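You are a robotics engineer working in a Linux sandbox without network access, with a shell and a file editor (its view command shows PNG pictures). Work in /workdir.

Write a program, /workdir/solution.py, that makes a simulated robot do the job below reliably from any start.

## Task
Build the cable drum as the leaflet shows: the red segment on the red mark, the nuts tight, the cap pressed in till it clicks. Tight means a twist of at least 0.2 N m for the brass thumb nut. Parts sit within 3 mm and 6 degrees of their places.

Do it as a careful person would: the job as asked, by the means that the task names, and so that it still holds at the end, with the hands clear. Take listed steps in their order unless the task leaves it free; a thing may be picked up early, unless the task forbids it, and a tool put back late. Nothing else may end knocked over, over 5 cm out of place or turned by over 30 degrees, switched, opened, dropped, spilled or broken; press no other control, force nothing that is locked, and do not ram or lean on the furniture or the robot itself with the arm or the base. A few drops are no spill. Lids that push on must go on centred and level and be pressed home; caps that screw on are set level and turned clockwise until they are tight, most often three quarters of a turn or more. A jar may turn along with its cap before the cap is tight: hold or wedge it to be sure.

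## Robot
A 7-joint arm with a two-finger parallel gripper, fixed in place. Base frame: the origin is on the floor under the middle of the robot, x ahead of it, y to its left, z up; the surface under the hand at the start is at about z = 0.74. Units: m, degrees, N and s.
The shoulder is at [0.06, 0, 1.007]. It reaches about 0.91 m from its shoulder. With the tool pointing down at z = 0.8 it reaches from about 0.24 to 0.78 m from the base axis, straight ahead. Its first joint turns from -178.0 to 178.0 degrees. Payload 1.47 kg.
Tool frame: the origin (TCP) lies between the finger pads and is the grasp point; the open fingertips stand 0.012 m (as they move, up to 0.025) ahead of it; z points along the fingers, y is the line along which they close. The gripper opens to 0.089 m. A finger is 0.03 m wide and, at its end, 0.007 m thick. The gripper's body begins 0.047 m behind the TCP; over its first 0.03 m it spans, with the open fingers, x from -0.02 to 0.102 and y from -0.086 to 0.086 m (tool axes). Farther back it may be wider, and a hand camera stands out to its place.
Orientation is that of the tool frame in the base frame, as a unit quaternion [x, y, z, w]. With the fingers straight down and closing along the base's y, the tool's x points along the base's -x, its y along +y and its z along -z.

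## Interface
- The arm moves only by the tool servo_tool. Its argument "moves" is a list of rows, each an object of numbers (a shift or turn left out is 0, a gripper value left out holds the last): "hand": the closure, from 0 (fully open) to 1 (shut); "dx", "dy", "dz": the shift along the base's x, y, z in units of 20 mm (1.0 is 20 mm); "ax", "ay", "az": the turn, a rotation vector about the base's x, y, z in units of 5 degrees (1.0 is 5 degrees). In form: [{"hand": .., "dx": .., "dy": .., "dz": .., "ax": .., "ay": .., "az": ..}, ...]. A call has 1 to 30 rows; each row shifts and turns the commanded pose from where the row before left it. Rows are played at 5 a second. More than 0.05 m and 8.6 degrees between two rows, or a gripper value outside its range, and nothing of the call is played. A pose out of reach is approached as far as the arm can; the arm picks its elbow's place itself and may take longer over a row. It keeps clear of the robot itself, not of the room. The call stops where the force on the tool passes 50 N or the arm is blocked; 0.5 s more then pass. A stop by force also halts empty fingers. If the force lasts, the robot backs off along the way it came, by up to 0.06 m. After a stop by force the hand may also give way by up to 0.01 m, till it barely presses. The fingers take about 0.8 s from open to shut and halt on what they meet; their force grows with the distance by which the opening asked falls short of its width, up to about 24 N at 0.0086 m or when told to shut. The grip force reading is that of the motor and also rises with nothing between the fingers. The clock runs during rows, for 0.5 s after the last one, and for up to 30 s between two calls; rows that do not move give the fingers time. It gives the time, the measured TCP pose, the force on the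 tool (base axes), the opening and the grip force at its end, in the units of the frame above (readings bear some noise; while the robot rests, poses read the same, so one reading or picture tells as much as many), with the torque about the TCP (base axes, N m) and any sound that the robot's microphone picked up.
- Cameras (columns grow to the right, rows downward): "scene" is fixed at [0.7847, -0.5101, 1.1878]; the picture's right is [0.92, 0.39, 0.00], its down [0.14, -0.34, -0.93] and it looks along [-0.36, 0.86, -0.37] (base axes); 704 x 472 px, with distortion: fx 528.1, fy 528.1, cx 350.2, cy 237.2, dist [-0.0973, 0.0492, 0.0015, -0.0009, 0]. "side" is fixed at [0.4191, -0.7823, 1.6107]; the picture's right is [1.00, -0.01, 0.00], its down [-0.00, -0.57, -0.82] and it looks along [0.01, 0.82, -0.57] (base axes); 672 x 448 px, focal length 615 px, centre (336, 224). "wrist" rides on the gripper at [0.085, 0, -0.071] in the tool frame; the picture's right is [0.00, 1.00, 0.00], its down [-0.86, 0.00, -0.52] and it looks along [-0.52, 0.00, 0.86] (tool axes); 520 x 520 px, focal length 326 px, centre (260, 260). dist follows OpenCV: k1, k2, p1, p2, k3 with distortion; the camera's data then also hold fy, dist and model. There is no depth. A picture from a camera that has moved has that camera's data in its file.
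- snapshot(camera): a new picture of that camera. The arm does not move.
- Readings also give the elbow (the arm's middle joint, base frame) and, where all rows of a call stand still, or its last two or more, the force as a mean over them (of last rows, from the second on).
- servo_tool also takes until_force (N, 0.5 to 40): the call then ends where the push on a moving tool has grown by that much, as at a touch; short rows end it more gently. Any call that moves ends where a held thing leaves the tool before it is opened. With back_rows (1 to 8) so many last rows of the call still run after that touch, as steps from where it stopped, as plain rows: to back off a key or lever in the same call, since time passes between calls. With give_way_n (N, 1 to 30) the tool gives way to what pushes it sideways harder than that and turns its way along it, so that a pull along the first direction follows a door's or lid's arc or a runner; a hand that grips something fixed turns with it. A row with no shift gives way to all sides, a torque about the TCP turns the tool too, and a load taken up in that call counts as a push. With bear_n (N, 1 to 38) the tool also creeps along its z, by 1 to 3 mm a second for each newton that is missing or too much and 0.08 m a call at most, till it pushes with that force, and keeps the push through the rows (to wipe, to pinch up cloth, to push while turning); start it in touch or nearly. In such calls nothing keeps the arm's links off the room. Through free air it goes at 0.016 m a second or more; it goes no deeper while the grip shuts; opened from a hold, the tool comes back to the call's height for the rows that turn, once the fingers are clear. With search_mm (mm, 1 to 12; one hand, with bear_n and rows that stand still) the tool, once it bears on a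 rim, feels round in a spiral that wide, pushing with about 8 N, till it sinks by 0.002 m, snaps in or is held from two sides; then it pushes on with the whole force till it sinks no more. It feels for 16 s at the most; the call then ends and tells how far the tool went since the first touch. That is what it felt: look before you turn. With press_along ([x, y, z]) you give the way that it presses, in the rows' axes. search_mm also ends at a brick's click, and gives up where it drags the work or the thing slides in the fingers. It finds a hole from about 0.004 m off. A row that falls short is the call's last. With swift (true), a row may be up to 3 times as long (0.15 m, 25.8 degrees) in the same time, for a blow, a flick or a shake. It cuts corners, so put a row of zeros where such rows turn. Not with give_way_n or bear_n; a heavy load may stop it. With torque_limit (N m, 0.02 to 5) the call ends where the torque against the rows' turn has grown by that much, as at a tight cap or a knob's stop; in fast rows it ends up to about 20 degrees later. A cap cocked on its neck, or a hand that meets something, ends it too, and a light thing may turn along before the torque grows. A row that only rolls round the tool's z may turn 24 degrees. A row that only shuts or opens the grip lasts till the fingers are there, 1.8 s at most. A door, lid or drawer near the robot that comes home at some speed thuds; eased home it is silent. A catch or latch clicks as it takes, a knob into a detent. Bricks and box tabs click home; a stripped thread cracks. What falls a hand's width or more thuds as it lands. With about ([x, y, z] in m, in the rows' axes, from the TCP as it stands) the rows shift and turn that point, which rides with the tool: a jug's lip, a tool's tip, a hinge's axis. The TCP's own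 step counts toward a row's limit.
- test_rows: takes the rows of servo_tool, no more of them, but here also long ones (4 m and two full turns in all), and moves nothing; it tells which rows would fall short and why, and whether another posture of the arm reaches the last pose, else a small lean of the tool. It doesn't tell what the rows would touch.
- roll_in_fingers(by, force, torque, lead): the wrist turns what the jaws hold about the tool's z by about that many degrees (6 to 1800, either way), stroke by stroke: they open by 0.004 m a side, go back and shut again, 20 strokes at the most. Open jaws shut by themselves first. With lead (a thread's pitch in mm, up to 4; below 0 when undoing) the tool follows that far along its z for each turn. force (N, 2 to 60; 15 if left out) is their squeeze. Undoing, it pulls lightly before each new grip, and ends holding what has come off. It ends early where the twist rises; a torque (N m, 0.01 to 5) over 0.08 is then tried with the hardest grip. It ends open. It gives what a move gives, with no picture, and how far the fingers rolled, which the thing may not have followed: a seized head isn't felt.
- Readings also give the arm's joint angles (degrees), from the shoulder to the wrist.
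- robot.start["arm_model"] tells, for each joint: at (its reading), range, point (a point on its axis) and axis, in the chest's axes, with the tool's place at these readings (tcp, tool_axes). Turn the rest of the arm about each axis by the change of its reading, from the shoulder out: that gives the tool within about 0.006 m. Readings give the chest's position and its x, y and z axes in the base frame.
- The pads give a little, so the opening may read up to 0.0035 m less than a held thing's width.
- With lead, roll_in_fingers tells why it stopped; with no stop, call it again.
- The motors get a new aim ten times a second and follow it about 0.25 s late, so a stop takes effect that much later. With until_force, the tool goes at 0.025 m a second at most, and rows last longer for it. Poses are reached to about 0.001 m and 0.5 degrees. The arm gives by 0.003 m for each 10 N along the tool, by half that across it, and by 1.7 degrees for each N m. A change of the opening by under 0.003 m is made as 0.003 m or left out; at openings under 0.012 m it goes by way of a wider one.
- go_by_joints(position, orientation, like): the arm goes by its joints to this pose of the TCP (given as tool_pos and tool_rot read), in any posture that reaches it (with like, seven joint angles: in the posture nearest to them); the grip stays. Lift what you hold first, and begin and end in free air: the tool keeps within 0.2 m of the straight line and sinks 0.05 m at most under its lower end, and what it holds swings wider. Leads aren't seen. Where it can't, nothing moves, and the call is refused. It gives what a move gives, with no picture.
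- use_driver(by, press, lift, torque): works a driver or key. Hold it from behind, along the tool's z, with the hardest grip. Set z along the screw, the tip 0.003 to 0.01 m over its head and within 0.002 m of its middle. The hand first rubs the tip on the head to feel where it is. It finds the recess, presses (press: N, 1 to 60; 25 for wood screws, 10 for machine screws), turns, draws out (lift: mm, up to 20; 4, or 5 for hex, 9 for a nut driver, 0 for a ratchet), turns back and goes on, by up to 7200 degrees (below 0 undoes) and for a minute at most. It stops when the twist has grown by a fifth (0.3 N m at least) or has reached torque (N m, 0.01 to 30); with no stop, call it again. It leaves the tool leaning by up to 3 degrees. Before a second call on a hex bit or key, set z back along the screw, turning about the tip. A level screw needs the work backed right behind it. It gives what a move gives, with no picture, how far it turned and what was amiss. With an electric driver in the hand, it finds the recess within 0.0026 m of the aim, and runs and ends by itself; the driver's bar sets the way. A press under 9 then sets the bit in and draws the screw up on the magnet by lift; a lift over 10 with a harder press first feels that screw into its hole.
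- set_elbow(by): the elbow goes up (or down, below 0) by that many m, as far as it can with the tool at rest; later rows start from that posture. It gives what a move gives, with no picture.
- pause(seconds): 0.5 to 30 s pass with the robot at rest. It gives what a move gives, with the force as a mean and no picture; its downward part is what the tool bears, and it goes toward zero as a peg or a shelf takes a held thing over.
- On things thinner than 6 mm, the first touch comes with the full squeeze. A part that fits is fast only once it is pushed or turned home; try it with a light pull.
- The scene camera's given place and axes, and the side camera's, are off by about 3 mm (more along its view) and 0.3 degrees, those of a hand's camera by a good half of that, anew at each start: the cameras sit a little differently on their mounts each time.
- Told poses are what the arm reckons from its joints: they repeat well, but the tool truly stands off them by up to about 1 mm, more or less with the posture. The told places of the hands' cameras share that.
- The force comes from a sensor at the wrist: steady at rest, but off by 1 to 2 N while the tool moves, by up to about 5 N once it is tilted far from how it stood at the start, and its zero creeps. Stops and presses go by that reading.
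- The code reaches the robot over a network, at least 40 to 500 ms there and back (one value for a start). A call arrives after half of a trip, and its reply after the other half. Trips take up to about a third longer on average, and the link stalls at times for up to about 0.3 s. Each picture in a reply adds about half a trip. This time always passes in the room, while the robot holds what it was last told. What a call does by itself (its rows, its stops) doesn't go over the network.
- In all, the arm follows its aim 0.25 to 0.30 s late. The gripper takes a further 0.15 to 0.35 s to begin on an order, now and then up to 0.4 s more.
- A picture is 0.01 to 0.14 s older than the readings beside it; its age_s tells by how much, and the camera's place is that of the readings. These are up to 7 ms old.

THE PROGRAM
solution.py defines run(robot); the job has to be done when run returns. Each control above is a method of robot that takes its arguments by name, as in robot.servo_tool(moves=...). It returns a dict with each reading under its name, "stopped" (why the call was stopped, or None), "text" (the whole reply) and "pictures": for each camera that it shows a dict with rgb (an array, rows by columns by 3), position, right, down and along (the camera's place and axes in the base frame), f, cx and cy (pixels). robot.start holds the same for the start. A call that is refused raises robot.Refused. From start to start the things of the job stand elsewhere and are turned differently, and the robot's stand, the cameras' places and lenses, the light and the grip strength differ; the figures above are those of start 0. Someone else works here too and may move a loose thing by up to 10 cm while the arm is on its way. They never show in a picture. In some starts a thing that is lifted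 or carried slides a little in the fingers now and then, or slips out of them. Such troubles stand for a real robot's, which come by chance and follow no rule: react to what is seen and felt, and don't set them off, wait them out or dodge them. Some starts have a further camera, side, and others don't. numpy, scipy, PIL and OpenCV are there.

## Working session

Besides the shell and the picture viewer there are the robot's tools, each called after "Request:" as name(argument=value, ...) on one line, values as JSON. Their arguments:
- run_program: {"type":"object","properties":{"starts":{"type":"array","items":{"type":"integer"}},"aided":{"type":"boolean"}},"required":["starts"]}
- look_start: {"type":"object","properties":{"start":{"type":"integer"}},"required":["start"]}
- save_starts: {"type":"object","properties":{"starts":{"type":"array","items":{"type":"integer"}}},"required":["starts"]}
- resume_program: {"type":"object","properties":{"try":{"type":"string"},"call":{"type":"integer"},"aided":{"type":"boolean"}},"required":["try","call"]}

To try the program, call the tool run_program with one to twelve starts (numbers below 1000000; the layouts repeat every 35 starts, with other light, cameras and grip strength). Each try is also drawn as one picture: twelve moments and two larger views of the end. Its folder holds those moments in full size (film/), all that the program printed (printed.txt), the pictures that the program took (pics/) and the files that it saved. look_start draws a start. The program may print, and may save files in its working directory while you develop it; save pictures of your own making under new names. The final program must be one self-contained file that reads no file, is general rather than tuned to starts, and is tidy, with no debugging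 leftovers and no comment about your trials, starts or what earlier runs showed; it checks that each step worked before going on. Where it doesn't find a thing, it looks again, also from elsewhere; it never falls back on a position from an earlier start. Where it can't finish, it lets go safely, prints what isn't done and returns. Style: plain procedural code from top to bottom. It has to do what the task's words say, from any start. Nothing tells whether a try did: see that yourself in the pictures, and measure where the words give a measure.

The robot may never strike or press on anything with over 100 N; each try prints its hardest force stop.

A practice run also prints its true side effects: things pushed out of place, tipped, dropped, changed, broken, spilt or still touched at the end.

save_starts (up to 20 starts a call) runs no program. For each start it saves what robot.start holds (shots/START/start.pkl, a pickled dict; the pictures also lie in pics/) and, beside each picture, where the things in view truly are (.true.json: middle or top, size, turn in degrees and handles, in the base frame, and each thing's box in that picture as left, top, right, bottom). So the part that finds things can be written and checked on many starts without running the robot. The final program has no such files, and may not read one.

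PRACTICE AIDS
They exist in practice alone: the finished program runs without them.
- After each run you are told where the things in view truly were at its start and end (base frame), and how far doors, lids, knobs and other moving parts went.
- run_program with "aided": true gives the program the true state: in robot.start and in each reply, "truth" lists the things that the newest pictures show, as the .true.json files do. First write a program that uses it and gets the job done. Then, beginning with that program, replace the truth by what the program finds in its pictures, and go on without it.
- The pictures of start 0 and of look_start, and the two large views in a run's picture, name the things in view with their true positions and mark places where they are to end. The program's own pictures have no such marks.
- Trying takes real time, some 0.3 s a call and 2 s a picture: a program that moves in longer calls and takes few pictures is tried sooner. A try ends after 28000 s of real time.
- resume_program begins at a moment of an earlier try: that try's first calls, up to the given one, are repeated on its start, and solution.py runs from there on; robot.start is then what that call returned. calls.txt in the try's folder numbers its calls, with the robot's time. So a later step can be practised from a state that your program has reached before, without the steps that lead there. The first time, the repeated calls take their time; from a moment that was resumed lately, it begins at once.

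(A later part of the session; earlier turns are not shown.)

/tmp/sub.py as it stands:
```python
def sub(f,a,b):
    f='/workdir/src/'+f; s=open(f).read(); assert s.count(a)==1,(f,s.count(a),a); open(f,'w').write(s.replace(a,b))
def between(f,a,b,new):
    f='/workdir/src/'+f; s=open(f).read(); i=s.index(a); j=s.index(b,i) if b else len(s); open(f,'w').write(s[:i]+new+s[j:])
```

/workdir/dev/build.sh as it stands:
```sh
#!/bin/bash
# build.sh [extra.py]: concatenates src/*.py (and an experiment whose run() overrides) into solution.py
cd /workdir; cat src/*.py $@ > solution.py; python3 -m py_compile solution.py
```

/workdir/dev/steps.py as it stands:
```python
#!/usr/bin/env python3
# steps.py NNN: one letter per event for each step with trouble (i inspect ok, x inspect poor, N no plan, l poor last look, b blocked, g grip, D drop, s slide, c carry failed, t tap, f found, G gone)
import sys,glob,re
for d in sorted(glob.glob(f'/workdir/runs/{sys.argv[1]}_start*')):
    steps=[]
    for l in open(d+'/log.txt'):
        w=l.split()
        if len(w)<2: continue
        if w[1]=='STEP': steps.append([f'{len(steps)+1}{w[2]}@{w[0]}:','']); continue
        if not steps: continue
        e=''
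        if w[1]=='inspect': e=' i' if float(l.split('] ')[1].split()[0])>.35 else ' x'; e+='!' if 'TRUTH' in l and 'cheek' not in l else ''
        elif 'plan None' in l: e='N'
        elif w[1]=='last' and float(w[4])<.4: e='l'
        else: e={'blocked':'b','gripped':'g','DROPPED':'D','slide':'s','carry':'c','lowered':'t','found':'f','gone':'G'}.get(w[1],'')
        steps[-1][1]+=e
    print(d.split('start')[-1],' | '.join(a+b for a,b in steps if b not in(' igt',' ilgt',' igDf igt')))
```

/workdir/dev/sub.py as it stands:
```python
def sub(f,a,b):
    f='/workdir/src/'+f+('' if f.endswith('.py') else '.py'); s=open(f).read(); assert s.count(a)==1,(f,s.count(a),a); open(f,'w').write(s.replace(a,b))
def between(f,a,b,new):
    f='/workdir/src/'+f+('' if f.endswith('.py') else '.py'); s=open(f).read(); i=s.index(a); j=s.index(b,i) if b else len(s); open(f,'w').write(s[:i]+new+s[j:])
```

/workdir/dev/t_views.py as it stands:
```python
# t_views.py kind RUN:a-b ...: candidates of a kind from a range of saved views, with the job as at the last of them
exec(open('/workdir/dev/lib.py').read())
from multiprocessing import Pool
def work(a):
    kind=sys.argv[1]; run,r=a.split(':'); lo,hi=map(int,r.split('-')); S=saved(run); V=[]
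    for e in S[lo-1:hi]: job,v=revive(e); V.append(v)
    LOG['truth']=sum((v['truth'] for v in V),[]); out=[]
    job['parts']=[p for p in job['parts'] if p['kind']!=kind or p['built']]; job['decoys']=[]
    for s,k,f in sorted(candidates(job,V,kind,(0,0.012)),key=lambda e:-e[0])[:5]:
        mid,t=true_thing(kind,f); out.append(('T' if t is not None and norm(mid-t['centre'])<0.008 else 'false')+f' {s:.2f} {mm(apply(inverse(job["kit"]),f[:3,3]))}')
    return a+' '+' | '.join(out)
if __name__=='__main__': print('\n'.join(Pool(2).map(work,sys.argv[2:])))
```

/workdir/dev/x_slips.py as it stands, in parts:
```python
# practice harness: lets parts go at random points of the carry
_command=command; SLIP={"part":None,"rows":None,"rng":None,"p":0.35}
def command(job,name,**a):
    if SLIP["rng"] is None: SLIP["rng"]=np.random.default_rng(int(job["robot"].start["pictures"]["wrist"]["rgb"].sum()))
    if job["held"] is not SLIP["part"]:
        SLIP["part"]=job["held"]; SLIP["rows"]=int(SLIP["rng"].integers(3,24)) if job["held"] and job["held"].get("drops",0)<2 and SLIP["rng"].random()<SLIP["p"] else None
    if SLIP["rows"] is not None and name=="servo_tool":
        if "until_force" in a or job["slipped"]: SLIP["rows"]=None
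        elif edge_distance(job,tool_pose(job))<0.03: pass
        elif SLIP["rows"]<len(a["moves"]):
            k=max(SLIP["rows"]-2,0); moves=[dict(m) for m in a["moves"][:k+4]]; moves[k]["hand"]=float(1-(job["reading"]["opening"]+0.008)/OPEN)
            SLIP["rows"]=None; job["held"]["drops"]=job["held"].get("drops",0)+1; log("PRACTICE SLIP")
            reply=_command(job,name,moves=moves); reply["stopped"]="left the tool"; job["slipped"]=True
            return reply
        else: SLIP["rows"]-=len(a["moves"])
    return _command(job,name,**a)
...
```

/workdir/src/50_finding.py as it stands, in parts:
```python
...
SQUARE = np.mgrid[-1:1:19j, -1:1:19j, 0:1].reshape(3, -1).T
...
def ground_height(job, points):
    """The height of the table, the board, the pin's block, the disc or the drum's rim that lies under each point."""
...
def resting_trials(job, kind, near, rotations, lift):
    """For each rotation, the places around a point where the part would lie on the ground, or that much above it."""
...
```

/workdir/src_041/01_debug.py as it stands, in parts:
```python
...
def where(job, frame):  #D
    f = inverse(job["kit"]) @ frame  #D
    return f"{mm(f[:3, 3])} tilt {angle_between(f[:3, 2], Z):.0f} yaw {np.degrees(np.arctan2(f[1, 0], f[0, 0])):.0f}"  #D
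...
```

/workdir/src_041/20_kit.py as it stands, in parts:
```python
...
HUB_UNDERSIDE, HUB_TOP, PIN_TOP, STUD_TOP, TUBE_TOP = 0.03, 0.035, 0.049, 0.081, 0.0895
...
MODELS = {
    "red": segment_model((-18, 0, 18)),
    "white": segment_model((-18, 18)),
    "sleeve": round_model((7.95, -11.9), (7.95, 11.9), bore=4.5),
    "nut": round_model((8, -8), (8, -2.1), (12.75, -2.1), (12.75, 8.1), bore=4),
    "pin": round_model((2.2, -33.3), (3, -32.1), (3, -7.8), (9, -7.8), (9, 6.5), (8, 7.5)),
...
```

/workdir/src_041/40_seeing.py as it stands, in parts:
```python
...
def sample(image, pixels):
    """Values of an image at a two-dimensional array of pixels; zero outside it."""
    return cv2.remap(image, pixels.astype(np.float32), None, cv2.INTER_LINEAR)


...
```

View /workdir/view/a.png

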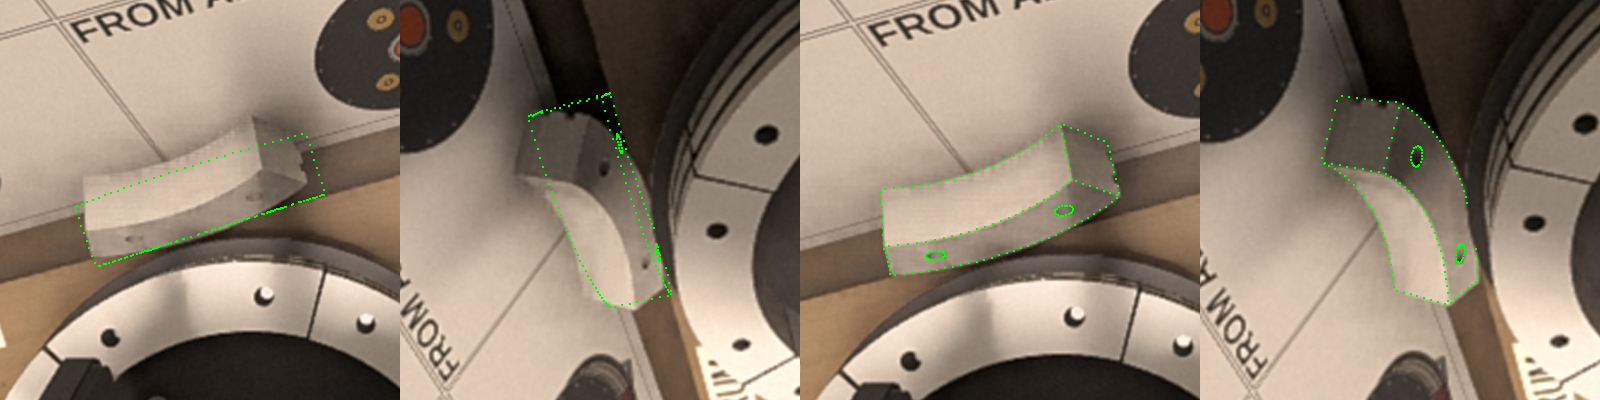

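```bash
cd /workdir && export OMP_NUM_THREADS=1; time python3 dev/t_drops.py test > /tmp/after.txt; diff /tmp/before.txt /tmp/after.txt | cut -c1-150; echo; cat /tmp/after.txt | cut -c1-130
```

```text
6d5
< 033 307 white 64 true None false 0.66 0.62 [-115.5 -76.3 24.1] tilt 84 yaw -5
12c11
< 035 319 sleeve 412 true None false 0.24 0.58 [-73.0 113.6 10.2] tilt 71 yaw 177
---
> 035 319 sleeve 412 true None false None
20a20
> 039 376 white 24 true 0.40 0.47 false None
24d23
< 041 388 white 34 true 0.39 0.40 false None
26,30c25,29
< 041 397 pin 174 true 0.50 0.50 false 0.35 0.34 [58.4 -12.1 106.8] tilt 33 yaw -51
< 041 402 nut 102 true None false 0.45 0.75 [-62.8 -88.1 20.0] tilt 8 yaw 45
< 041 414 sleeve 64 true 0.50 0.75 false 0.31 0.57 [-182.2 117.8 -3.5] tilt 77 yaw -179
< 041 419 white 35 true None false 0.47 0.64 [-103.3 90.1 37.3] tilt 86 yaw 180
< 136 of 165
---
> 041 397 pin 174 true 0.50 0.51 false 0.35 0.34 [58.4 -12.1 106.8] tilt 33 yaw -51
> 041 402 nut 102 true None false 0.44 0.51 [-63.6 -87.9 24.1] tilt 9 yaw 45
> 041 414 sleeve 64 true 0.49 0.73 false 0.31 0.57 [-182.2 117.8 -3.5] tilt 77 yaw -179
> 041 419 white 35 true None false 0.54 0.66 [-106.9 90.9 25.2] tilt 93 yaw -1
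> 137 of 165

028 124 white 75 true None false None
032 169 pin 33 true None false 0.61 0.45 [0.3 -83.3 71.1] tilt 180 yaw 45
033 301 sleeve 75 true 0.50 0.61 false 0.41 0.39 [-199.4 -38.6 20.2] tilt 90 yaw 171
033 301 nut 106 true 0.39 0.68 false 0.27 0.33 [225.4 -0.2 20.5] tilt 72 yaw -114
033 301 nut 122 true 0.49 0.76 false 0.43 0.39 [3.4 -64.1 90.8] tilt 118 yaw -117
033 319 sleeve 70 true 0.52 0.74 false 0.68 0.34 [-124.2 -77.5 13.7] tilt 52 yaw 97
033 326 sleeve 93 true 0.37 0.67 false 0.29 0.85 [97.5 106.2 24.7] tilt 64 yaw 179
033 326 sleeve 118 true 0.48 0.76 false 0.42 0.62 [-476.0 74.4 11.1] tilt 75 yaw 170
035 319 sleeve 33 true None false 0.34 0.66 [-22.6 14.3 54.8] tilt 86 yaw 150
035 319 sleeve 220 true 0.47 0.73 false 0.26 0.57 [-29.2 -38.0 54.8] tilt 92 yaw 166
035 319 sleeve 412 true None false None
037 319 sleeve 5 true 0.48 0.76 false 0.32 0.76 [131.8 118.5 -2.6] tilt 69 yaw 178
037 319 sleeve 34 true 0.35 0.68 false 0.27 0.41 [-34.2 -36.5 42.9] tilt 90 yaw 165
037 319 sleeve 62 true 0.33 0.59 false 0.22 0.57 [-66.4 95.8 21.7] tilt 75 yaw -143
038 319 sleeve 39 true 0.42 0.65 false 0.24 0.61 [184.3 -60.7 16.4] tilt 72 yaw 137
038 319 sleeve 91 true 0.43 0.59 false 0.28 0.75 [-106.8 117.4 -3.5] tilt 103 yaw -0
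038 319 sleeve 144 true 0.23 0.77 false 0.32 0.78 [108.3 118.5 -2.7] tilt 70 yaw 179
039 357 nut 110 true 0.49 0.74 false 0.44 0.68 [-450.4 -205.2 -0.3] tilt 90 yaw 24
039 369 white 52 true None false 0.33 0.47 [-150.8 -176.4 10.4] tilt 90 yaw -1
039 376 white 24 true 0.40 0.47 false None
040 376 sleeve 19 true None false None
040 376 sleeve 25 true None false None
041 385 pin 134 true None false 0.50 0.47 [-20.6 28.6 105.2] tilt 36 yaw 41
041 397 white 60 true 0.46 0.53 false 0.34 0.25 [-103.5 80.0 46.9] tilt 101 yaw -7
041 397 pin 174 true 0.50 0.51 false 0.35 0.34 [58.4 -12.1 106.8] tilt 33 yaw -51
041 402 nut 102 true None false 0.44 0.51 [-63.6 -87.9 24.1] tilt 9 yaw 45
041 414 sleeve 64 true 0.49 0.73 false 0.31 0.57 [-182.2 117.8 -3.5] tilt 77 yaw -179
041 419 white 35 true None false 0.54 0.66 [-106.9 90.9 25.2] tilt 93 yaw -1
137 of 165
real	4m19.895s
user	8m22.214s
sys	0m0.302s
```

```bash
cd /workdir && python3 - <<'E'
exec(open('/workdir/dev/sub.py').read())
between('50_finding','def resting_trials','def attitudes','''def resting_trials(job, kind, near, rotations, lift):
    """For each rotation, the places around a point where the part would lie on the ground, or that much above it."""
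    ground = ground_height(job, np.mgrid[-0.1:0.1:201j, -0.1:0.1:201j, 0:1][..., 0].T + near)
    board, roof, trials = job["kit"][2, 3], job["kit"][2, 3] + HUB_UNDERSIDE, []
    floors = np.float32([ground, np.where(ground > roof, board, ground)])
    for rotation in rotations:
        hull, places = MODELS[kind]["edges"][::3, :3] @ rotation.T, SQUARE * 0.012 + near
        upper, lower = (sample(floor, ((places - near)[:, None, :2] + hull[:, :2] + 0.1) / 0.001) for floor in floors)
        on_hub, under_hub = (upper - hull[:, 2]).max(1), (lower - hull[:, 2]).max(1)
        fits_under = ((upper > roof) & (under_hub[:, None] + hull[:, 2] > roof)).mean(1) < 0.03
        places[:, 2] = lift + np.where(fits_under & (near[2] < roof), under_hub, on_hub)
        trials.append((rotation, places))
    return trials


''')
E
export OMP_NUM_THREADS=1; python3 dev/t_views.py pin 041_start397:189-190 041_start397:193-194; time python3 dev/t_drops.py test > /tmp/after.txt; diff /tmp/before.txt /tmp/after.txt | cut -c1-150
```

```text
041_start397:189-190 T 0.55 [83.4 -65.0 7.7] | false 0.32 [-371.3 -211.6 -4.0] | false 0.29 [-344.4 -204.6 -4.0] | false 0.24 [-296.5 -192.2 15.0]
041_start397:193-194 T 0.61 [82.1 -60.7 7.7]
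6d5
< 033 307 white 64 true None false 0.66 0.62 [-115.5 -76.3 24.1] tilt 84 yaw -5
20a20
> 039 376 white 24 true 0.40 0.46 false None
24,26c24,25
< 041 388 white 34 true 0.39 0.40 false None
< 041 397 white 60 true 0.46 0.53 false 0.34 0.25 [-103.5 80.0 46.9] tilt 101 yaw -7
< 041 397 pin 174 true 0.50 0.50 false 0.35 0.34 [58.4 -12.1 106.8] tilt 33 yaw -51
---
> 041 397 white 60 true 0.46 0.53 false 0.30 0.25 [-43.4 25.0 68.6] tilt 41 yaw -91
> 041 397 pin 174 true 0.50 0.51 false 0.35 0.34 [58.4 -12.1 106.8] tilt 33 yaw -51
29,30c28,29
< 041 419 white 35 true None false 0.47 0.64 [-103.3 90.1 37.3] tilt 86 yaw 180
< 136 of 165
---
> 041 419 white 35 true None false 0.52 0.67 [-105.3 91.2 21.7] tilt 93 yaw -1
> 137 of 165
real	4m44.055s
user	9m10.160s
sys	0m0.309s
```

```bash
cd /workdir && cat dev/t_dropseed.py; export OMP_NUM_THREADS=1; python3 dev/t_dropseed.py 039_376:24;  SRC=src_041 python3 dev/t_dropseed.py 039_376:24; python3 dev/t_dropview.py 039_376:24 033_307:64 041_419:35
```

```text
exec(open('/workdir/dev/lib.py').read())
C=pickle.load(open('/workdir/dev/drops.pkl','rb')); ims=[]
for a in sys.argv[1:]:
    r,n=a.split(':')
    for run,kind,m,entries in C:
        if run.startswith(r.split('_')[0]) and run.endswith(r.split('_')[1]) and m==int(n):
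            V=[]
            for e in entries: job,v=revive(e); V.append(v)
            T=[t for v in V for t in v['truth'] if t['name']==NAMES[kind] and all(norm(p['pose'][:3,3]-t['centre'])>.01 for p in job['parts'] if p['kind']==kind)]
            c=np.array(T[0]['centre']); print(a,mm(apply(inverse(job['kit']),c)),T[0]['tilt'])
            col=colour_map(job,V,kind); im=cv2.cvtColor((col.T[::-1]*255).astype(np.uint8),cv2.COLOR_GRAY2BGR); im=cv2.resize(im,None,fx=2,fy=2)
            k=apply(inverse(job['kit']),c); cv2.circle(im,(int((k[0]+.6)/CELL*2),im.shape[0]-int((k[1]+.215)/CELL*2)),12,(0,0,255)); ims.append(im[60:,150:650])
            out=[]
            for _ in range(10):
                s,cell,b=likeliest_spot(kind,col)
                if cell is None: break
                out.append(f'{s:.2f}@{cell[0]*1e3:.0f},{cell[1]*1e3:.0f}b{b}'); col[norm(CELLS-cell,axis=2)<.016]=0
            print('  seeds',*out)
            W=views_of(V,c+Z*.012,obstacles(job))
            if W:
                s,f=search_part(job,W,kind,pose(c),obstacles(job),(0,.012,.024)); print('  at truth',len(W),round(s,2),where(job,f),'ex',round(exactness(W,MODELS[kind],f,obstacles(job)),2),'edge',round(edge_quality(W,MODELS[kind],f,obstacles(job)),2),overlaps(job,kind,f))
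sheet(ims,2)
039_376:24 [-110.3 67.4 12.3] 0
  seeds 0.68@-93,58b0 0.51@-117,76b90 0.49@-3,103b0 0.48@-111,103b0 0.42@-84,52b15 0.37@-48,76b75 0.35@-57,103b0 0.35@51,103b0 0.34@-129,76b105 0.33@-84,46b0
  at truth 2 0.15 [-115.0 56.0 12.0] tilt 0 yaw -118 ex 0.16 edge 0.09 False
039_376:24 [-110.3 67.4 12.3] 0
  seeds 0.68@-93,58b0 0.51@-117,76b90 0.49@-3,103b0 0.48@-111,103b0 0.42@-84,52b15 0.37@-48,76b75 0.35@-57,103b0 0.35@51,103b0 0.34@-129,76b105 0.33@-84,46b0
  at truth 2 0.15 [-115.0 56.0 12.0] tilt 0 yaw -118 ex 0.16 edge 0.09 False
039_376:24 [-110.3 67.4 12.3] 0 wood level 133.33333
033_307:64 [-106.9 -76.9 16.2] 90 wood level 141.66667
041_419:35 [-0.0 121.0 9.3] 121 wood level 138.66667
```

View /workdir/view/a.png

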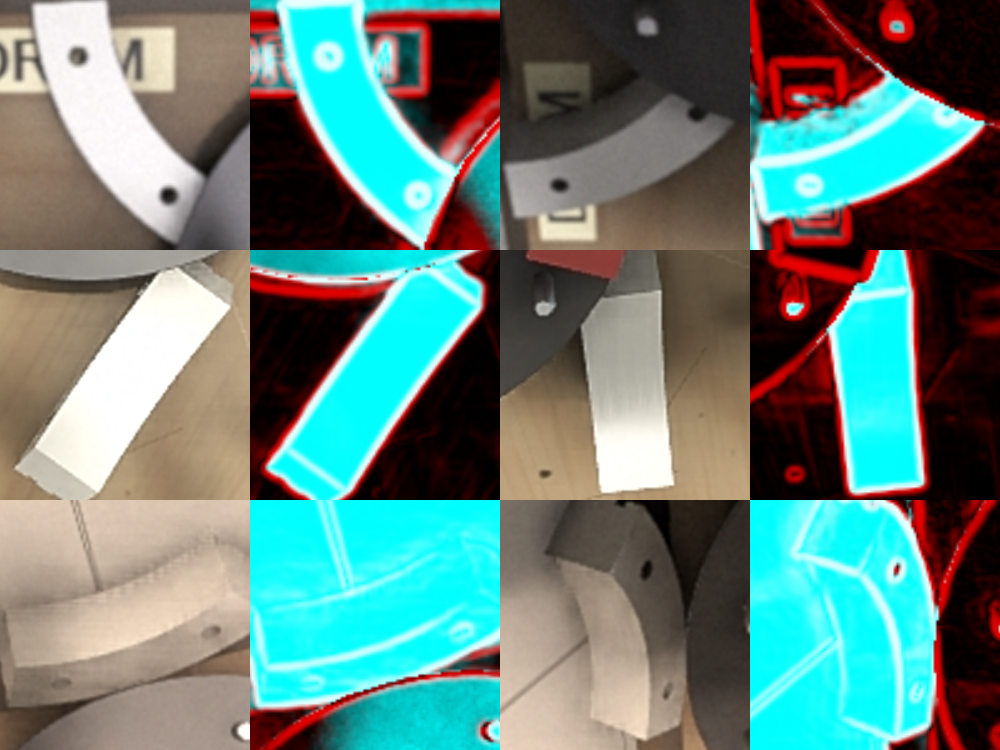

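```bash
cd /workdir && python3 - <<'E'
s=open('dev/x_slips.py').read()
s=s.replace('job["held"].get("drops",0)<2','SLIP.get(sum(p["built"] for p in job["parts"]),0)<1').replace('job["held"]["drops"]=job["held"].get("drops",0)+1;','SLIP[sum(p["built"] for p in job["parts"])]=1;').replace('"p":0.35','"p":0.45')
open('dev/x_slips.py','w').write(s)
E
dev/build.sh dev/x_slips.py; wc -l solution.py
```

```text
2097 solution.py
```

Request:
run_program(starts=[421,427,433,438,444,450,454,461], aided=true)

```text
start 421: the program ran to its end; ended at 1458 s after 663 calls; force stops 0; side effects: none; picture: runs/042_start421/film.png
truly, at the start (base frame, m): red rim segment middle [0.425, 0.503, 0.765], turned -43.0 degrees; white rim segment middle [0.305, 0.606, 0.765], turned 135.0 degrees; white rim segment middle [0.482, 0.56, 0.765], turned -47.0 degrees; white rim segment middle [0.394, 0.727, 0.764], turned -121.0 degrees; white rim segment middle [0.369, 0.447, 0.765], turned -44.0 degrees; white rim segment middle [0.246, 0.562, 0.765], turned -177.0 degrees; top drum cheek middle [0.758, 0.206, 0.771], turned -45.0 degrees; spacer sleeve middle [0.366, 0.568, 0.766], turned 17.0 degrees; spacer sleeve middle [0.499, 0.239, 0.766], turned 54.0 degrees; spacer sleeve middle [0.344, 0.364, 0.748], turned -46.0 degrees; anchor pin middle [0.717, 0.052, 0.776], turned -45.0 degrees; brass thumb nut middle [0.396, 0.3, 0.752], turned 136.0 degrees; brass thumb nut middle [0.569, 0.201, 0.761], turned -45.0 degrees; brass thumb nut middle [0.611, 0.158, 0.761], turned -45.0 degrees; shaft cap middle [0.663, 0.104, 0.763], turned -45.0 degrees
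truly, at the end (base frame, m): red rim segment middle [0.523, 0.332, 0.799], turned -45.0 degrees; white rim segment middle [0.558, 0.463, 0.799], turned -165.0 degrees; white rim segment middle [0.634, 0.442, 0.799], turned 135.0 degrees; white rim segment middle [0.503, 0.407, 0.799], turned -106.0 degrees; white rim segment middle [0.598, 0.311, 0.799], turned 15.0 degrees; white rim segment middle [0.654, 0.366, 0.799], turned 74.0 degrees; top drum cheek middle [0.578, 0.387, 0.822], turned -45.0 degrees; spacer sleeve middle [0.593, 0.439, 0.8], turned 90.0 degrees; spacer sleeve middle [0.526, 0.373, 0.8], turned -162.0 degrees; spacer sleeve middle [0.617, 0.349, 0.8], turned -15.0 degrees; anchor pin middle [0.52, 0.329, 0.811], turned -45.0 degrees; brass thumb nut middle [0.592, 0.439, 0.824], turned -59.0 degrees; brass thumb nut middle [0.526, 0.373, 0.824], turned -22.0 degrees; brass thumb nut middle [0.616, 0.348, 0.824], turned -53.0 degrees; shaft cap middle [0.578, 0.387, 0.844], turned 109.0 degrees; drum hub middle [0.578, 0.387, 0.798], turned -45.0 degrees
The nut is tight at 0.27 N m.
The nut is tight at 0.27 N m.
The nut is tight at 0.26 N m.
The drum is built.

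start 427: the program ran to its end; ended at 1771 s after 807 calls; force stops 0; side effects: none; picture: runs/042_start427/film.png
truly, at the start (base frame, m): red rim segment middle [0.39, 0.539, 0.765], turned -43.0 degrees; white rim segment middle [0.172, 0.56, 0.765], turned 149.0 degrees; white rim segment middle [0.447, 0.595, 0.765], turned -47.0 degrees; white rim segment middle [0.392, 0.726, 0.765], turned 56.0 degrees; white rim segment middle [0.334, 0.482, 0.765], turned -44.0 degrees; white rim segment middle [0.243, 0.572, 0.765], turned -46.0 degrees; top drum cheek middle [0.723, 0.242, 0.771], turned -45.0 degrees; spacer sleeve middle [0.303, 0.646, 0.766], turned -97.0 degrees; spacer sleeve middle [0.191, 0.644, 0.748], turned 45.0 degrees; spacer sleeve middle [0.448, 0.322, 0.766], turned -45.0 degrees; anchor pin middle [0.682, 0.088, 0.776], turned -45.0 degrees; brass thumb nut middle [0.491, 0.278, 0.761], turned -45.0 degrees; brass thumb nut middle [0.386, 0.323, 0.752], turned 134.0 degrees; brass thumb nut middle [0.562, 0.193, 0.761], turned 46.0 degrees; shaft cap middle [0.627, 0.139, 0.763], turned -45.0 degrees
truly, at the end (base frame, m): red rim segment middle [0.487, 0.367, 0.799], turned -45.0 degrees; white rim segment middle [0.522, 0.498, 0.799], turned -165.0 degrees; white rim segment middle [0.467, 0.442, 0.799], turned -105.0 degrees; white rim segment middle [0.562, 0.346, 0.799], turned -166.0 degrees; white rim segment middle [0.598, 0.477, 0.799], turned 135.0 degrees; white rim segment middle [0.618, 0.401, 0.799], turned 75.0 degrees; top drum cheek middle [0.543, 0.422, 0.822], turned -45.0 degrees; spacer sleeve middle [0.581, 0.383, 0.8], turned -157.0 degrees; spacer sleeve middle [0.49,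 0.408, 0.8], turned 165.0 degrees; spacer sleeve middle [0.557, 0.474, 0.8], turned -13.0 degrees; anchor pin middle [0.484, 0.363, 0.811], turned 0.0 degrees; brass thumb nut middle [0.49, 0.408, 0.824], turned -99.0 degrees; brass thumb nut middle [0.556, 0.474, 0.824], turned 11.0 degrees; brass thumb nut middle [0.58, 0.384, 0.824], turned 37.0 degrees; shaft cap middle [0.628, 0.367, 0.763], turned 128.0 degrees
The nut is tight at 0.30 N m.
The nut is tight at 0.28 N m.
The nut is tight at 0.26 N m.
Not done: still to be built in: shaft cap.

start 433: the program ran to its end; ended at 1601 s after 706 calls; force stops 0; side effects: none; picture: runs/042_start433/film.png
truly, at the start (base frame, m): red rim segment middle [0.461, 0.468, 0.765], turned -43.0 degrees; white rim segment middle [0.362, 0.598, 0.765], turned -33.0 degrees; white rim segment middle [0.517, 0.524, 0.765], turned -47.0 degrees; white rim segment middle [0.481, 0.647, 0.763], turned -133.0 degrees; white rim segment middle [0.404, 0.411, 0.765], turned -44.0 degrees; white rim segment middle [0.263, 0.557, 0.763], turned -29.0 degrees; top drum cheek middle [0.793, 0.171, 0.771], turned -45.0 degrees; spacer sleeve middle [0.243, 0.466, 0.748], turned -51.0 degrees; spacer sleeve middle [0.357, 0.341, 0.748], turned -45.0 degrees; spacer sleeve middle [0.467, 0.518, 0.766], turned 62.0 degrees; anchor pin middle [0.752, 0.017, 0.776], turned -45.0 degrees; brass thumb nut middle [0.561, 0.208, 0.761], turned -45.0 degrees; brass thumb nut middle [0.593, 0.171, 0.761], turned 80.0 degrees; brass thumb nut middle [0.646, 0.123, 0.761], turned -45.0 degrees; shaft cap middle [0.698, 0.069, 0.763], turned -45.0 degrees; drum hub middle [0.613, 0.351, 0.798], turned -45.0 degrees
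truly, at the end (base frame, m): red rim segment middle [0.557, 0.296, 0.799], turned -45.0 degrees; white rim segment middle [0.668, 0.407, 0.799], turned 135.0 degrees; white rim segment middle [0.689, 0.331, 0.799], turned 75.0 degrees; white rim segment middle [0.593, 0.427, 0.799], turned -165.0 degrees; white rim segment middle [0.537, 0.372, 0.799], turned 74.0 degrees; white rim segment middle [0.633, 0.276, 0.799], turned 15.0 degrees; top drum cheek middle [0.613, 0.352, 0.822], turned -45.0 degrees; spacer sleeve middle [0.627, 0.403, 0.8], turned 134.0 degrees; spacer sleeve middle [0.56, 0.338, 0.8], turned 135.0 degrees; spacer sleeve middle [0.651, 0.313, 0.8], turned -148.0 degrees; anchor pin middle [0.554, 0.293, 0.811], turned -145.0 degrees; brass thumb nut middle [0.651, 0.313, 0.824], turned -21.0 degrees; brass thumb nut middle [0.56, 0.337, 0.824], turned 86.0 degrees; brass thumb nut middle [0.627, 0.403, 0.824], turned -11.0 degrees; shaft cap middle [0.613, 0.351, 0.844], turned -45.0 degrees; drum hub middle [0.613, 0.351, 0.798], turned -45.0 degrees
The nut is tight at 0.26 N m.
The nut is tight at 0.25 N m.
The nut is tight at 0.31 N m.
The drum is built.

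start 438: the program ran to its end; ended at 1670 s after 755 calls; force stops 0; side effects: none; picture: runs/042_start438/film.png
truly, at the start (base frame, m): red rim segment middle [0.355, 0.503, 0.765], turned -43.0 degrees; white rim segment middle [0.229, 0.664, 0.763], turned -39.0 degrees; white rim segment middle [0.411, 0.56, 0.765], turned -47.0 degrees; white rim segment middle [0.381, 0.708, 0.755], turned 143.0 degrees; white rim segment middle [0.298, 0.447, 0.765], turned -44.0 degrees; white rim segment middle [0.198, 0.6, 0.765], turned 133.0 degrees; top drum cheek middle [0.687, 0.206, 0.771], turned -45.0 degrees; spacer sleeve middle [0.243, 0.439, 0.766], turned 12.0 degrees; spacer sleeve middle [0.2, 0.48, 0.766], turned -168.0 degrees; spacer sleeve middle [0.315, 0.308, 0.748], turned -43.0 degrees; anchor pin middle [0.646, 0.052, 0.776], turned -45.0 degrees; brass thumb nut middle [0.424, 0.223, 0.752], turned -35.0 degrees; brass thumb nut middle [0.277, 0.39, 0.761], turned 176.0 degrees; brass thumb nut middle [0.382, 0.304, 0.761], turned 20.0 degrees; shaft cap middle [0.566, 0.142, 0.763], turned -34.0 degrees; drum parts board middle [0.486, 0.365, 0.76], turned -45.0 degrees
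truly, at the end (base frame, m): red rim segment middle [0.451, 0.332, 0.799], turned -45.0 degrees; white rim segment middle [0.563, 0.442, 0.799], turned 135.0 degrees; white rim segment middle [0.432, 0.408, 0.799], turned -106.0 degrees; white rim segment middle [0.528, 0.311, 0.799], turned -165.0 degrees; white rim segment middle [0.583, 0.367, 0.799], turned 75.0 degrees; white rim segment middle [0.487, 0.463, 0.799], turned 15.0 degrees; top drum cheek middle [0.507, 0.387, 0.822], turned -45.0 degrees; spacer sleeve middle [0.456, 0.373, 0.8], turned 25.0 degrees; spacer sleeve middle [0.522, 0.439, 0.8], turned -140.0 degrees; spacer sleeve middle [0.545, 0.349, 0.8], turned 115.0 degrees; anchor pin middle [0.449, 0.329, 0.811], turned -15.0 degrees; brass thumb nut middle [0.521, 0.439, 0.824], turned 140.0 degrees; brass thumb nut middle [0.545, 0.349, 0.824], turned 168.0 degrees; brass thumb nut middle [0.455, 0.373, 0.824], turned 18.0 degrees; shaft cap middle [0.507, 0.387, 0.844], turned -19.0 degrees; drum hub middle [0.507, 0.387, 0.798], turned -45.0 degrees
The nut is tight at 0.24 N m.
The nut is tight at 0.25 N m.
The nut is tight at 0.30 N m.
The drum is built.

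start 444: the program ran to its end; ended at 2362 s after 985 calls; force stops 0; side effects: none; picture: runs/042_start444/film.png
truly, at the start (base frame, m): red rim segment middle [0.355, 0.503, 0.765], turned -43.0 degrees; white rim segment middle [0.203, 0.471, 0.765], turned 58.0 degrees; white rim segment middle [0.411, 0.56, 0.765], turned -47.0 degrees; white rim segment middle [0.294, 0.692, 0.765], turned -1.0 degrees; white rim segment middle [0.298, 0.447, 0.765], turned -44.0 degrees; white rim segment middle [0.12, 0.51, 0.752], turned 135.0 degrees; top drum cheek middle [0.687, 0.206, 0.771], turned -45.0 degrees; spacer sleeve middle [0.221, 0.407, 0.748], turned -45.0 degrees; spacer sleeve middle [0.376, 0.323, 0.766], turned -45.0 degrees; spacer sleeve middle [0.384, 0.282, 0.766], turned 51.0 degrees; anchor pin middle [0.646, 0.052, 0.776], turned -45.0 degrees; brass thumb nut middle [0.455, 0.243, 0.761], turned -45.0 degrees; brass thumb nut middle [0.498, 0.201, 0.761], turned -45.0 degrees; brass thumb nut middle [0.537, 0.138, 0.761], turned 89.0 degrees; shaft cap middle [0.592, 0.104, 0.763], turned -45.0 degrees
truly, at the end (base frame, m): red rim segment middle [0.451, 0.331, 0.799], turned -45.0 degrees; white rim segment middle [0.487, 0.462, 0.799], turned -165.0 degrees; white rim segment middle [0.562, 0.442, 0.799], turned 135.0 degrees; white rim segment middle [0.431, 0.407, 0.799], turned -105.0 degrees; white rim segment middle [0.583, 0.366, 0.799], turned 75.0 degrees; white rim segment middle [0.527, 0.311, 0.799], turned 16.0 degrees; top drum cheek middle [0.507, 0.387, 0.822], turned -45.0 degrees; spacer sleeve middle [0.455, 0.372, 0.8], turned -165.0 degrees; spacer sleeve middle [0.545, 0.348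, 0.8], turned -60.0 degrees; spacer sleeve middle [0.521, 0.439, 0.8], turned 171.0 degrees; anchor pin middle [0.646, 0.052, 0.776], turned -45.0 degrees; brass thumb nut middle [0.454, 0.372, 0.824], turned -39.0 degrees; brass thumb nut middle [0.541, 0.52, 0.758], turned 29.0 degrees; brass thumb nut middle [0.545, 0.348, 0.824], turned 79.0 degrees; shaft cap middle [0.592, 0.104, 0.763], turned -45.0 degrees
The nut is tight at 0.29 N m.
The nut is tight at 0.29 N m.
Not done: still to be built in: brass thumb nut, anchor pin, shaft cap.

start 450: the program ran to its end; ended at 1772 s after 762 calls; force stops 0; side effects: none; picture: runs/042_start450/film.png
truly, at the start (base frame, m): red rim segment middle [0.249, 0.468, 0.765], turned -43.0 degrees; white rim segment middle [0.064, 0.536, 0.765], turned -129.0 degrees; white rim segment middle [0.305, 0.524, 0.765], turned -47.0 degrees; white rim segment middle [0.232, 0.663, 0.765], turned -87.0 degrees; white rim segment middle [0.192, 0.411, 0.765], turned -44.0 degrees; white rim segment middle [0.069, 0.409, 0.755], turned -53.0 degrees; top drum cheek middle [0.581, 0.171, 0.771], turned -45.0 degrees; spacer sleeve middle [0.115, 0.471, 0.766], turned -130.0 degrees; spacer sleeve middle [0.17, 0.362, 0.766], turned -122.0 degrees; spacer sleeve middle [0.306, 0.251, 0.766], turned -45.0 degrees; anchor pin middle [0.645, -0.049, 0.749], turned 50.0 degrees; brass thumb nut middle [0.349, 0.208, 0.761], turned -45.0 degrees; brass thumb nut middle [0.4, 0.149, 0.761], turned 83.0 degrees; brass thumb nut middle [0.434, 0.123, 0.761], turned -45.0 degrees; shaft cap middle [0.486, 0.068, 0.763], turned -45.0 degrees; drum hub middle [0.401, 0.351, 0.798], turned -45.0 degrees
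truly, at the end (base frame, m): red rim segment middle [0.345, 0.296, 0.799], turned -45.0 degrees; white rim segment middle [0.326, 0.372, 0.799], turned -105.0 degrees; white rim segment middle [0.381, 0.427, 0.799], turned 15.0 degrees; white rim segment middle [0.457, 0.407, 0.799], turned 135.0 degrees; white rim segment middle [0.477, 0.331, 0.799], turned 75.0 degrees; white rim segment middle [0.422, 0.276, 0.799], turned 15.0 degrees; top drum cheek middle [0.401, 0.352, 0.822], turned -45.0 degrees; spacer sleeve middle [0.416, 0.404, 0.8], turned -87.0 degrees; spacer sleeve middle [0.439, 0.314, 0.8], turned -62.0 degrees; spacer sleeve middle [0.35, 0.338, 0.8], turned -165.0 degrees; anchor pin middle [0.342, 0.293, 0.811], turned 71.0 degrees; brass thumb nut middle [0.439, 0.313, 0.824], turned -54.0 degrees; brass thumb nut middle [0.416, 0.404, 0.824], turned 74.0 degrees; brass thumb nut middle [0.349, 0.338, 0.824], turned -24.0 degrees; shaft cap middle [0.401, 0.352, 0.844], turned -48.0 degrees; drum hub middle [0.401, 0.352, 0.798], turned -45.0 degrees
The nut is tight at 0.27 N m.
The nut is tight at 0.26 N m.
The nut is tight at 0.27 N m.
The drum is built.

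start 454: the program ran to its end; ended at 1603 s after 733 calls; force stops 0; side effects: none; picture: runs/042_start454/film.png
truly, at the start (base frame, m): red rim segment middle [0.355, 0.433, 0.765], turned -43.0 degrees; white rim segment middle [0.288, 0.548, 0.765], turned 103.0 degrees; white rim segment middle [0.392, 0.493, 0.765], turned -26.0 degrees; white rim segment middle [0.336, 0.629, 0.765], turned -57.0 degrees; white rim segment middle [0.298, 0.376, 0.765], turned -44.0 degrees; white rim segment middle [0.194, 0.446, 0.765], turned -47.0 degrees; top drum cheek middle [0.687, 0.136, 0.771], turned -45.0 degrees; spacer sleeve middle [0.165, 0.54, 0.748], turned 48.0 degrees; spacer sleeve middle [0.434, 0.143, 0.752], turned -48.0 degrees; spacer sleeve middle [0.383, 0.172, 0.748], turned -44.0 degrees; anchor pin middle [0.646, -0.019, 0.776], turned -45.0 degrees; brass thumb nut middle [0.257, 0.34, 0.761], turned -46.0 degrees; brass thumb nut middle [0.318, 0.255, 0.752], turned -107.0 degrees; brass thumb nut middle [0.511, 0.063, 0.751], turned -76.0 degrees; shaft cap middle [0.592, 0.033, 0.763], turned -45.0 degrees; drum hub middle [0.507, 0.316, 0.798], turned -45.0 degrees
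truly, at the end (base frame, m): red rim segment middle [0.451, 0.261, 0.799], turned -45.0 degrees; white rim segment middle [0.563, 0.371, 0.799], turned 135.0 degrees; white rim segment middle [0.432, 0.336, 0.799], turned -105.0 degrees; white rim segment middle [0.527, 0.24, 0.799], turned 15.0 degrees; white rim segment middle [0.583, 0.295, 0.799], turned 75.0 degrees; white rim segment middle [0.487, 0.392, 0.799], turned -165.0 degrees; top drum cheek middle [0.507, 0.316, 0.822], turned -46.0 degrees; spacer sleeve middle [0.546, 0.278, 0.8], turned 14.0 degrees; spacer sleeve middle [0.522, 0.368, 0.8], turned -33.0 degrees; spacer sleeve middle [0.455, 0.302, 0.8], turned -140.0 degrees; anchor pin middle [0.448, 0.257, 0.811], turned -45.0 degrees; brass thumb nut middle [0.455, 0.302, 0.824], turned -57.0 degrees; brass thumb nut middle [0.545, 0.277, 0.824], turned -19.0 degrees; brass thumb nut middle [0.521, 0.368, 0.824], turned 113.0 degrees; shaft cap middle [0.507, 0.316, 0.844], turned -46.0 degrees; drum hub middle [0.507, 0.316, 0.798], turned -45.0 degrees
The nut is tight at 0.29 N m.
The nut is tight at 0.26 N m.
The nut is tight at 0.25 N m.
The drum is built.

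start 461: the program ran to its end; ended at 1366 s after 658 calls; force stops 0; side effects: none; picture: runs/042_start461/film.png
truly, at the start (base frame, m): red rim segment middle [0.39, 0.468, 0.765], turned -43.0 degrees; white rim segment middle [0.3, 0.558, 0.765], turned -48.0 degrees; white rim segment middle [0.447, 0.524, 0.765], turned -47.0 degrees; white rim segment middle [0.362, 0.66, 0.765], turned 47.0 degrees; white rim segment middle [0.334, 0.411, 0.765], turned -44.0 degrees; white rim segment middle [0.213, 0.532, 0.765], turned 109.0 degrees; top drum cheek middle [0.723, 0.171, 0.771], turned -45.0 degrees; spacer sleeve middle [0.254, 0.428, 0.766], turned -91.0 degrees; spacer sleeve middle [0.334, 0.312, 0.752], turned 14.0 degrees; spacer sleeve middle [0.296, 0.367, 0.766], turned -170.0 degrees; anchor pin middle [0.682, 0.017, 0.776], turned -45.0 degrees; brass thumb nut middle [0.485, 0.195, 0.761], turned -100.0 degrees; brass thumb nut middle [0.533, 0.165, 0.761], turned -45.0 degrees; brass thumb nut middle [0.409, 0.3, 0.761], turned 61.0 degrees; shaft cap middle [0.631, 0.061, 0.763], turned 131.0 degrees; drum hub middle [0.542, 0.351, 0.798], turned -45.0 degrees
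truly, at the end (base frame, m): red rim segment middle [0.487, 0.296, 0.799], turned -45.0 degrees; white rim segment middle [0.618, 0.331, 0.799], turned 75.0 degrees; white rim segment middle [0.598, 0.406, 0.799], turned 135.0 degrees; white rim segment middle [0.563, 0.276, 0.799], turned 15.0 degrees; white rim segment middle [0.522, 0.427, 0.799], turned -165.0 degrees; white rim segment middle [0.467, 0.372, 0.799], turned 75.0 degrees; top drum cheek middle [0.542, 0.351, 0.822], turned -45.0 degrees; spacer sleeve middle [0.49, 0.338, 0.8], turned -58.0 degrees; spacer sleeve middle [0.581, 0.313, 0.8], turned -61.0 degrees; spacer sleeve middle [0.556, 0.404, 0.8], turned -65.0 degrees; anchor pin middle [0.484, 0.292, 0.811], turned -45.0 degrees; brass thumb nut middle [0.556, 0.403, 0.824], turned -166.0 degrees; brass thumb nut middle [0.49, 0.337, 0.824], turned -38.0 degrees; brass thumb nut middle [0.581, 0.313, 0.824], turned 70.0 degrees; shaft cap middle [0.542, 0.351, 0.844], turned 18.0 degrees; drum hub middle [0.542, 0.351, 0.798], turned -45.0 degrees
The nut is tight at 0.26 N m.
The nut is tight at 0.25 N m.
The nut is tight at 0.26 N m.
The drum is built.
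```

```bash
cd /workdir; python3 dev/steps.py 042; grep -A60 "STEP cap" runs/042_start427/log.txt | grep -v "seed" | cut -c1-170 | head -40; echo; tac runs/042_start444/log.txt | sed '/STEP/q' | tac | grep -v call | cut -c1-150 | head -50
```

```text
421 1red@64: il igcDf igt | 3white@263: igcDf igt | 5white@390: iNg igcDf igt | 6white@507: i!gt | 7sleeve@544: igcDf igtt | 8sleeve@630: i!gttt | 10cheek@778: igcD i igt | 13nut@1122: iNg igt | 15cap@1365: igcDf igt
427 2white@132: il igt | 3white@197: igcDGff igt | 5white@326: i!l igt | 6white@391: igDf i!gttttttttttt | 7sleeve@509: igcDf igt | 13nut@1009: iNgcDf iNg igt | 15cap@1266: igcDf iNs iNs iNs iNsf iNsf
433 2white@134: iGfgtt | 3white@191: i!gtt | 4white@237: igtt | 5white@281: igcDf iNg igt | 6white@410: igcDf igt | 7sleeve@498: igcDf igt | 8sleeve@593: ib igcDf igtt | 9sleeve@731: igcDf igt | 11nut@944: igcDf igt | 13nut@1252: iNg igt | 14pin@1434: igcDf igt
438 1red@127: i!gt | 2white@186: i!gcDf igt | 3white@277: i!gcDGff igt | 4white@366: i!NgcDf i!gt | 5white@458: iNg iGfNg iGfNg i!Gfgt | 6white@708: igcDf i!l igt | 8sleeve@862: igcDf igt | 12nut@1172: iNg igttt | 13nut@1348: igDf igcDf igt
444 3white@190: i!gcDf igt | 9sleeve@487: ilgcDf igt | 13nut@872: igcDf iNs i!Ns x!f i!Ns i!Nsf x!f x!f x!f i!Ns x!f x!f x!
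450 2white@197: i!gcDf igt | 3white@434: igcDf igt | 4white@530: iNg igt | 5white@636: iGfNgcDf iNg iGfNg igt | 7sleeve@867: igtt | 8sleeve@913: igtt | 9sleeve@961: igDf iNg igt | 11nut@1217: iGfgt
454 9sleeve@463: igcDf iNs if iNs ilgt | 11nut@954: iNgcDf iNg igt | 12nut@1156: iNg igt | 13nut@1306: igcDf igt
461 1red@61: il igt | 2white@162: i!gcDf igt | 5white@325: igcDf igt | 6white@405: iNg igcDf igt | 7sleeve@526: igcDf igt | 9sleeve@651: igttt | 13nut@994: igcDf igt | 15cap@1201: igcDf iNg iNg igt
1266 STEP cap 112
1277  inspect cap [133, 134] 0.69 [259.7 -139.3 14.9] tilt 0 yaw 45 moved [-0.0 0.0 -0.5] 
1277  plan (0.7, 'w32 t0 c0.5 g16', '[-0.0 0.0 117.2] tilt 180 yaw 45')
1282  last look 135 0.74 [-0.0 -0.3 0.1 | 0.0 0.0 -0.0] 
1287  gripped 0.0313 [-0.2 0.3 -0.3 | -0.2 0.1 0.0] [0.0, 0.4, -0.6]
1291  lifted [259.9 -139.5 15.0] tilt 0 yaw -15 to [259.1 -79.8 61.9] tilt 0 yaw -15
1291 PRACTICE SLIP
1295       call 604   F [0.1, 0.2, -0.3] {'heard': 'thud'}
1295    travel failed True [-34.3 65.2 -17.4 | 0.4 -0.2 4.3] [52.6, 36.7, -25.2, 79.5, 15.9, 67.5, 75.1] [41. 38.  0. 77.  0. 65. 86.]
1295   carry failed False
1295  DROPPED [70.8 -21.8 149.9] tilt 180 yaw -4
1397   found cap 0.49 [98.2 21.6 5.5] tilt 180 yaw 45 
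1437  inspect cap [160, 161] 0.58 [99.2 21.3 5.2] tilt 180 yaw 45 moved [0.5 -0.9 -0.3] 
1437  plan None
1437  slide False [29.0 7.8 0.0]
1453  inspect cap [162, 163, 164] 0.57 [99.2 21.5 5.3] tilt 180 yaw 45 moved [0.2 0.1 0.2] 
1453  plan None
1453  slide False [29.0 7.8 0.0]
1473  inspect cap [165, 166, 167] 0.56 [99.2 21.5 5.3] tilt 180 yaw 45 moved [-0.1 0.0 -0.0] 
1473  plan None
1473  slide False [29.0 7.8 0.0]
1495  inspect cap [168, 169, 170] 0.37 [99.2 21.6 5.3] tilt 180 yaw 45 moved [0.0 0.1 -0.0] 
1495  plan None
1495  slide False [29.0 7.8 0.0]
1562       call 718 go_by_joints  F [0.9, -0.1, -0.3] {}

872 STEP nut 78
889  inspect nut [87, 88] 0.7 [125.4 -138.1 8.1] tilt 0 yaw 45 moved [-0.1 -0.3 -0.0] 
889  plan (0.04, 'w25 t0 c0.0 g16', '[-27.0 46.8 94.0] tilt 180 yaw 165')
900  last look 89 0.76 [0.0 0.3 0.8 | 0.0 0.0 -0.0] 
906  gripped 0.0257 [-0.4 0.4 -0.4 | -0.0 -0.4 -0.1] [0.3, -0.3, 0.6]
910  lifted [125.2 -137.9 8.9] tilt 0 yaw -30 to [126.0 -80.0 55.6] tilt 0 yaw -30
910 PRACTICE SLIP
913    travel failed True [-0.1 0.4 -33.7 | 0.3 -0.1 0.3] [31.4, 37.9, 17.6, 75.6, -11.4, 68.8, 110.0] [ 43.  38.   0.  79.   0.  63. 103.]
913   carry failed False
913  DROPPED [-26.1 46.5 150.1] tilt 179 yaw -15
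925    seed nut 0.84 [-27.0 -44.0 0.0] [90] 0.81
925    seed nut 0.72 [54.0 1.0 0.0] [91] 0.75
925    seed nut 0.64 [-45.0 109.0 0.0] [90] 0.79
925   found nut 0.79 [-48.3 115.7 -1.6] tilt 39 yaw 94 TRUTH [-1.9 -3.0 10.3] tilt 41 vs 39
936  inspect nut [92, 93] 0.7 [-47.5 112.3 8.5] tilt 39 yaw 101 moved [-1.9 -3.0 10.2] 
936  plan None
936  slide [-54.1 116.1 49.4] tilt 168 yaw 150 [-26.0 -15.0 -0.0]
972  inspect nut [94, 95] 0.57 [-69.1 112.2 6.9] tilt 18 yaw 125 moved [13.6 7.5 -1.6] TRUTH [3.3 -1.3 1.8] tilt 62 vs 18
972  plan None
972  slide [-73.2 111.1 42.6] tilt 170 yaw -165 [-21.2 -21.2 -0.0]
1001    travel failed True [-3.6 4.2 -2.3 | 0.1 -0.2 0.1] [41.7, 26.9, 7.3, 111.3, -14.2, 17.7, 15.2] [ 49.  27.   0. 112.  -7.  17.  10.]
1015  inspect nut [96, 97] 0.2 [-106.6 97.5 13.7] tilt 92 yaw 0 moved [-6.9 16.1 6.7] TRUTH [42.3 -14.4 -8.9] tilt 60 vs 92
1015    seed nut 0.49 [-69.0 112.0 0.0] [97, 96] 0.56
1015   found nut 0.56 [-68.0 116.2 4.3] tilt 180 yaw 45 TRUTH [1.8 -0.3 0.5] tilt 60 vs 180
1031  inspect nut [98, 99] 0.58 [-68.1 116.4 -1.0] tilt 0 yaw 45 moved [0.1 0.2 -5.3] TRUTH [1.7 -0.6 5.7] tilt 60 vs 0
1031  plan None
1031  slide False [29.0 -7.7 0.0]
1048  inspect nut [100, 101, 102] 0.37 [-67.8 115.8 0.7] tilt 0 yaw 45 moved [-0.2 -0.6 1.8] TRUTH [1.9 0.0 4.0] tilt 60 vs 0
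1048  plan None
1048  slide False [30.0 0.0 0.0]
1097    seed nut 0.65 [147.0 -134.0 0.0] [111, 112, 110] 0.17
1097    seed nut 0.64 [303.0 -71.0 0.0] [112, 113] 0.03
1097    seed nut 0.63 [93.0 -143.0 0.0] [111, 110, 109] 0.26
1097    seed nut 0.61 [258.0 -38.0 0.0] [112] 0.35
1097    seed nut 0.61 [261.0 -104.0 0.0] [112, 111] -0.0
1097    seed nut 0.61 [315.0 -20.0 0.0] [113] 0.3
1097    seed nut 0.6 [213.0 -65.0 0.0] [112, 111] 0.11
1143    seed nut 0.74 [54.0 -2.0 0.0] [117, 118, 119] 0.7
1143    seed nut 0.67 [-30.0 -47.0 0.0] [118, 120] 0.67
1143    seed nut 0.66 [294.0 16.0 0.0] [116, 115, 117] 0.08
1143    seed nut 0.64 [237.0 4.0 0.0] [116, 117, 118] 0.12
1143    seed nut 0.64 [258.0 -137.0 0.0] [112, 113, 116] 0.13
1143    seed nut 0.63 [183.0 -131.0 0.0] [112, 111, 118] 0.11
1143    seed nut 0.63 [327.0 -62.0 0.0] [113, 112, 116] 0.04
1143    seed nut 0.58 [273.0 -29.0 0.0] [116, 112, 117] 0.11
1218    seed nut 0.65 [162.0 -122.0 0.0] [133, 132, 134] 0.1
1218    seed nut 0.64 [-21.0 -56.0 0.0] [132] 0.74
1218    seed nut 0.64 [75.0 -122.0 0.0] [132, 133, 134] 0.07
1218    seed nut 0.64 [120.0 -89.0 0.0] [132, 133, 134] 0.06
1218    seed nut 0.64 [204.0 -89.0 0.0] [133, 134] 0.02
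```

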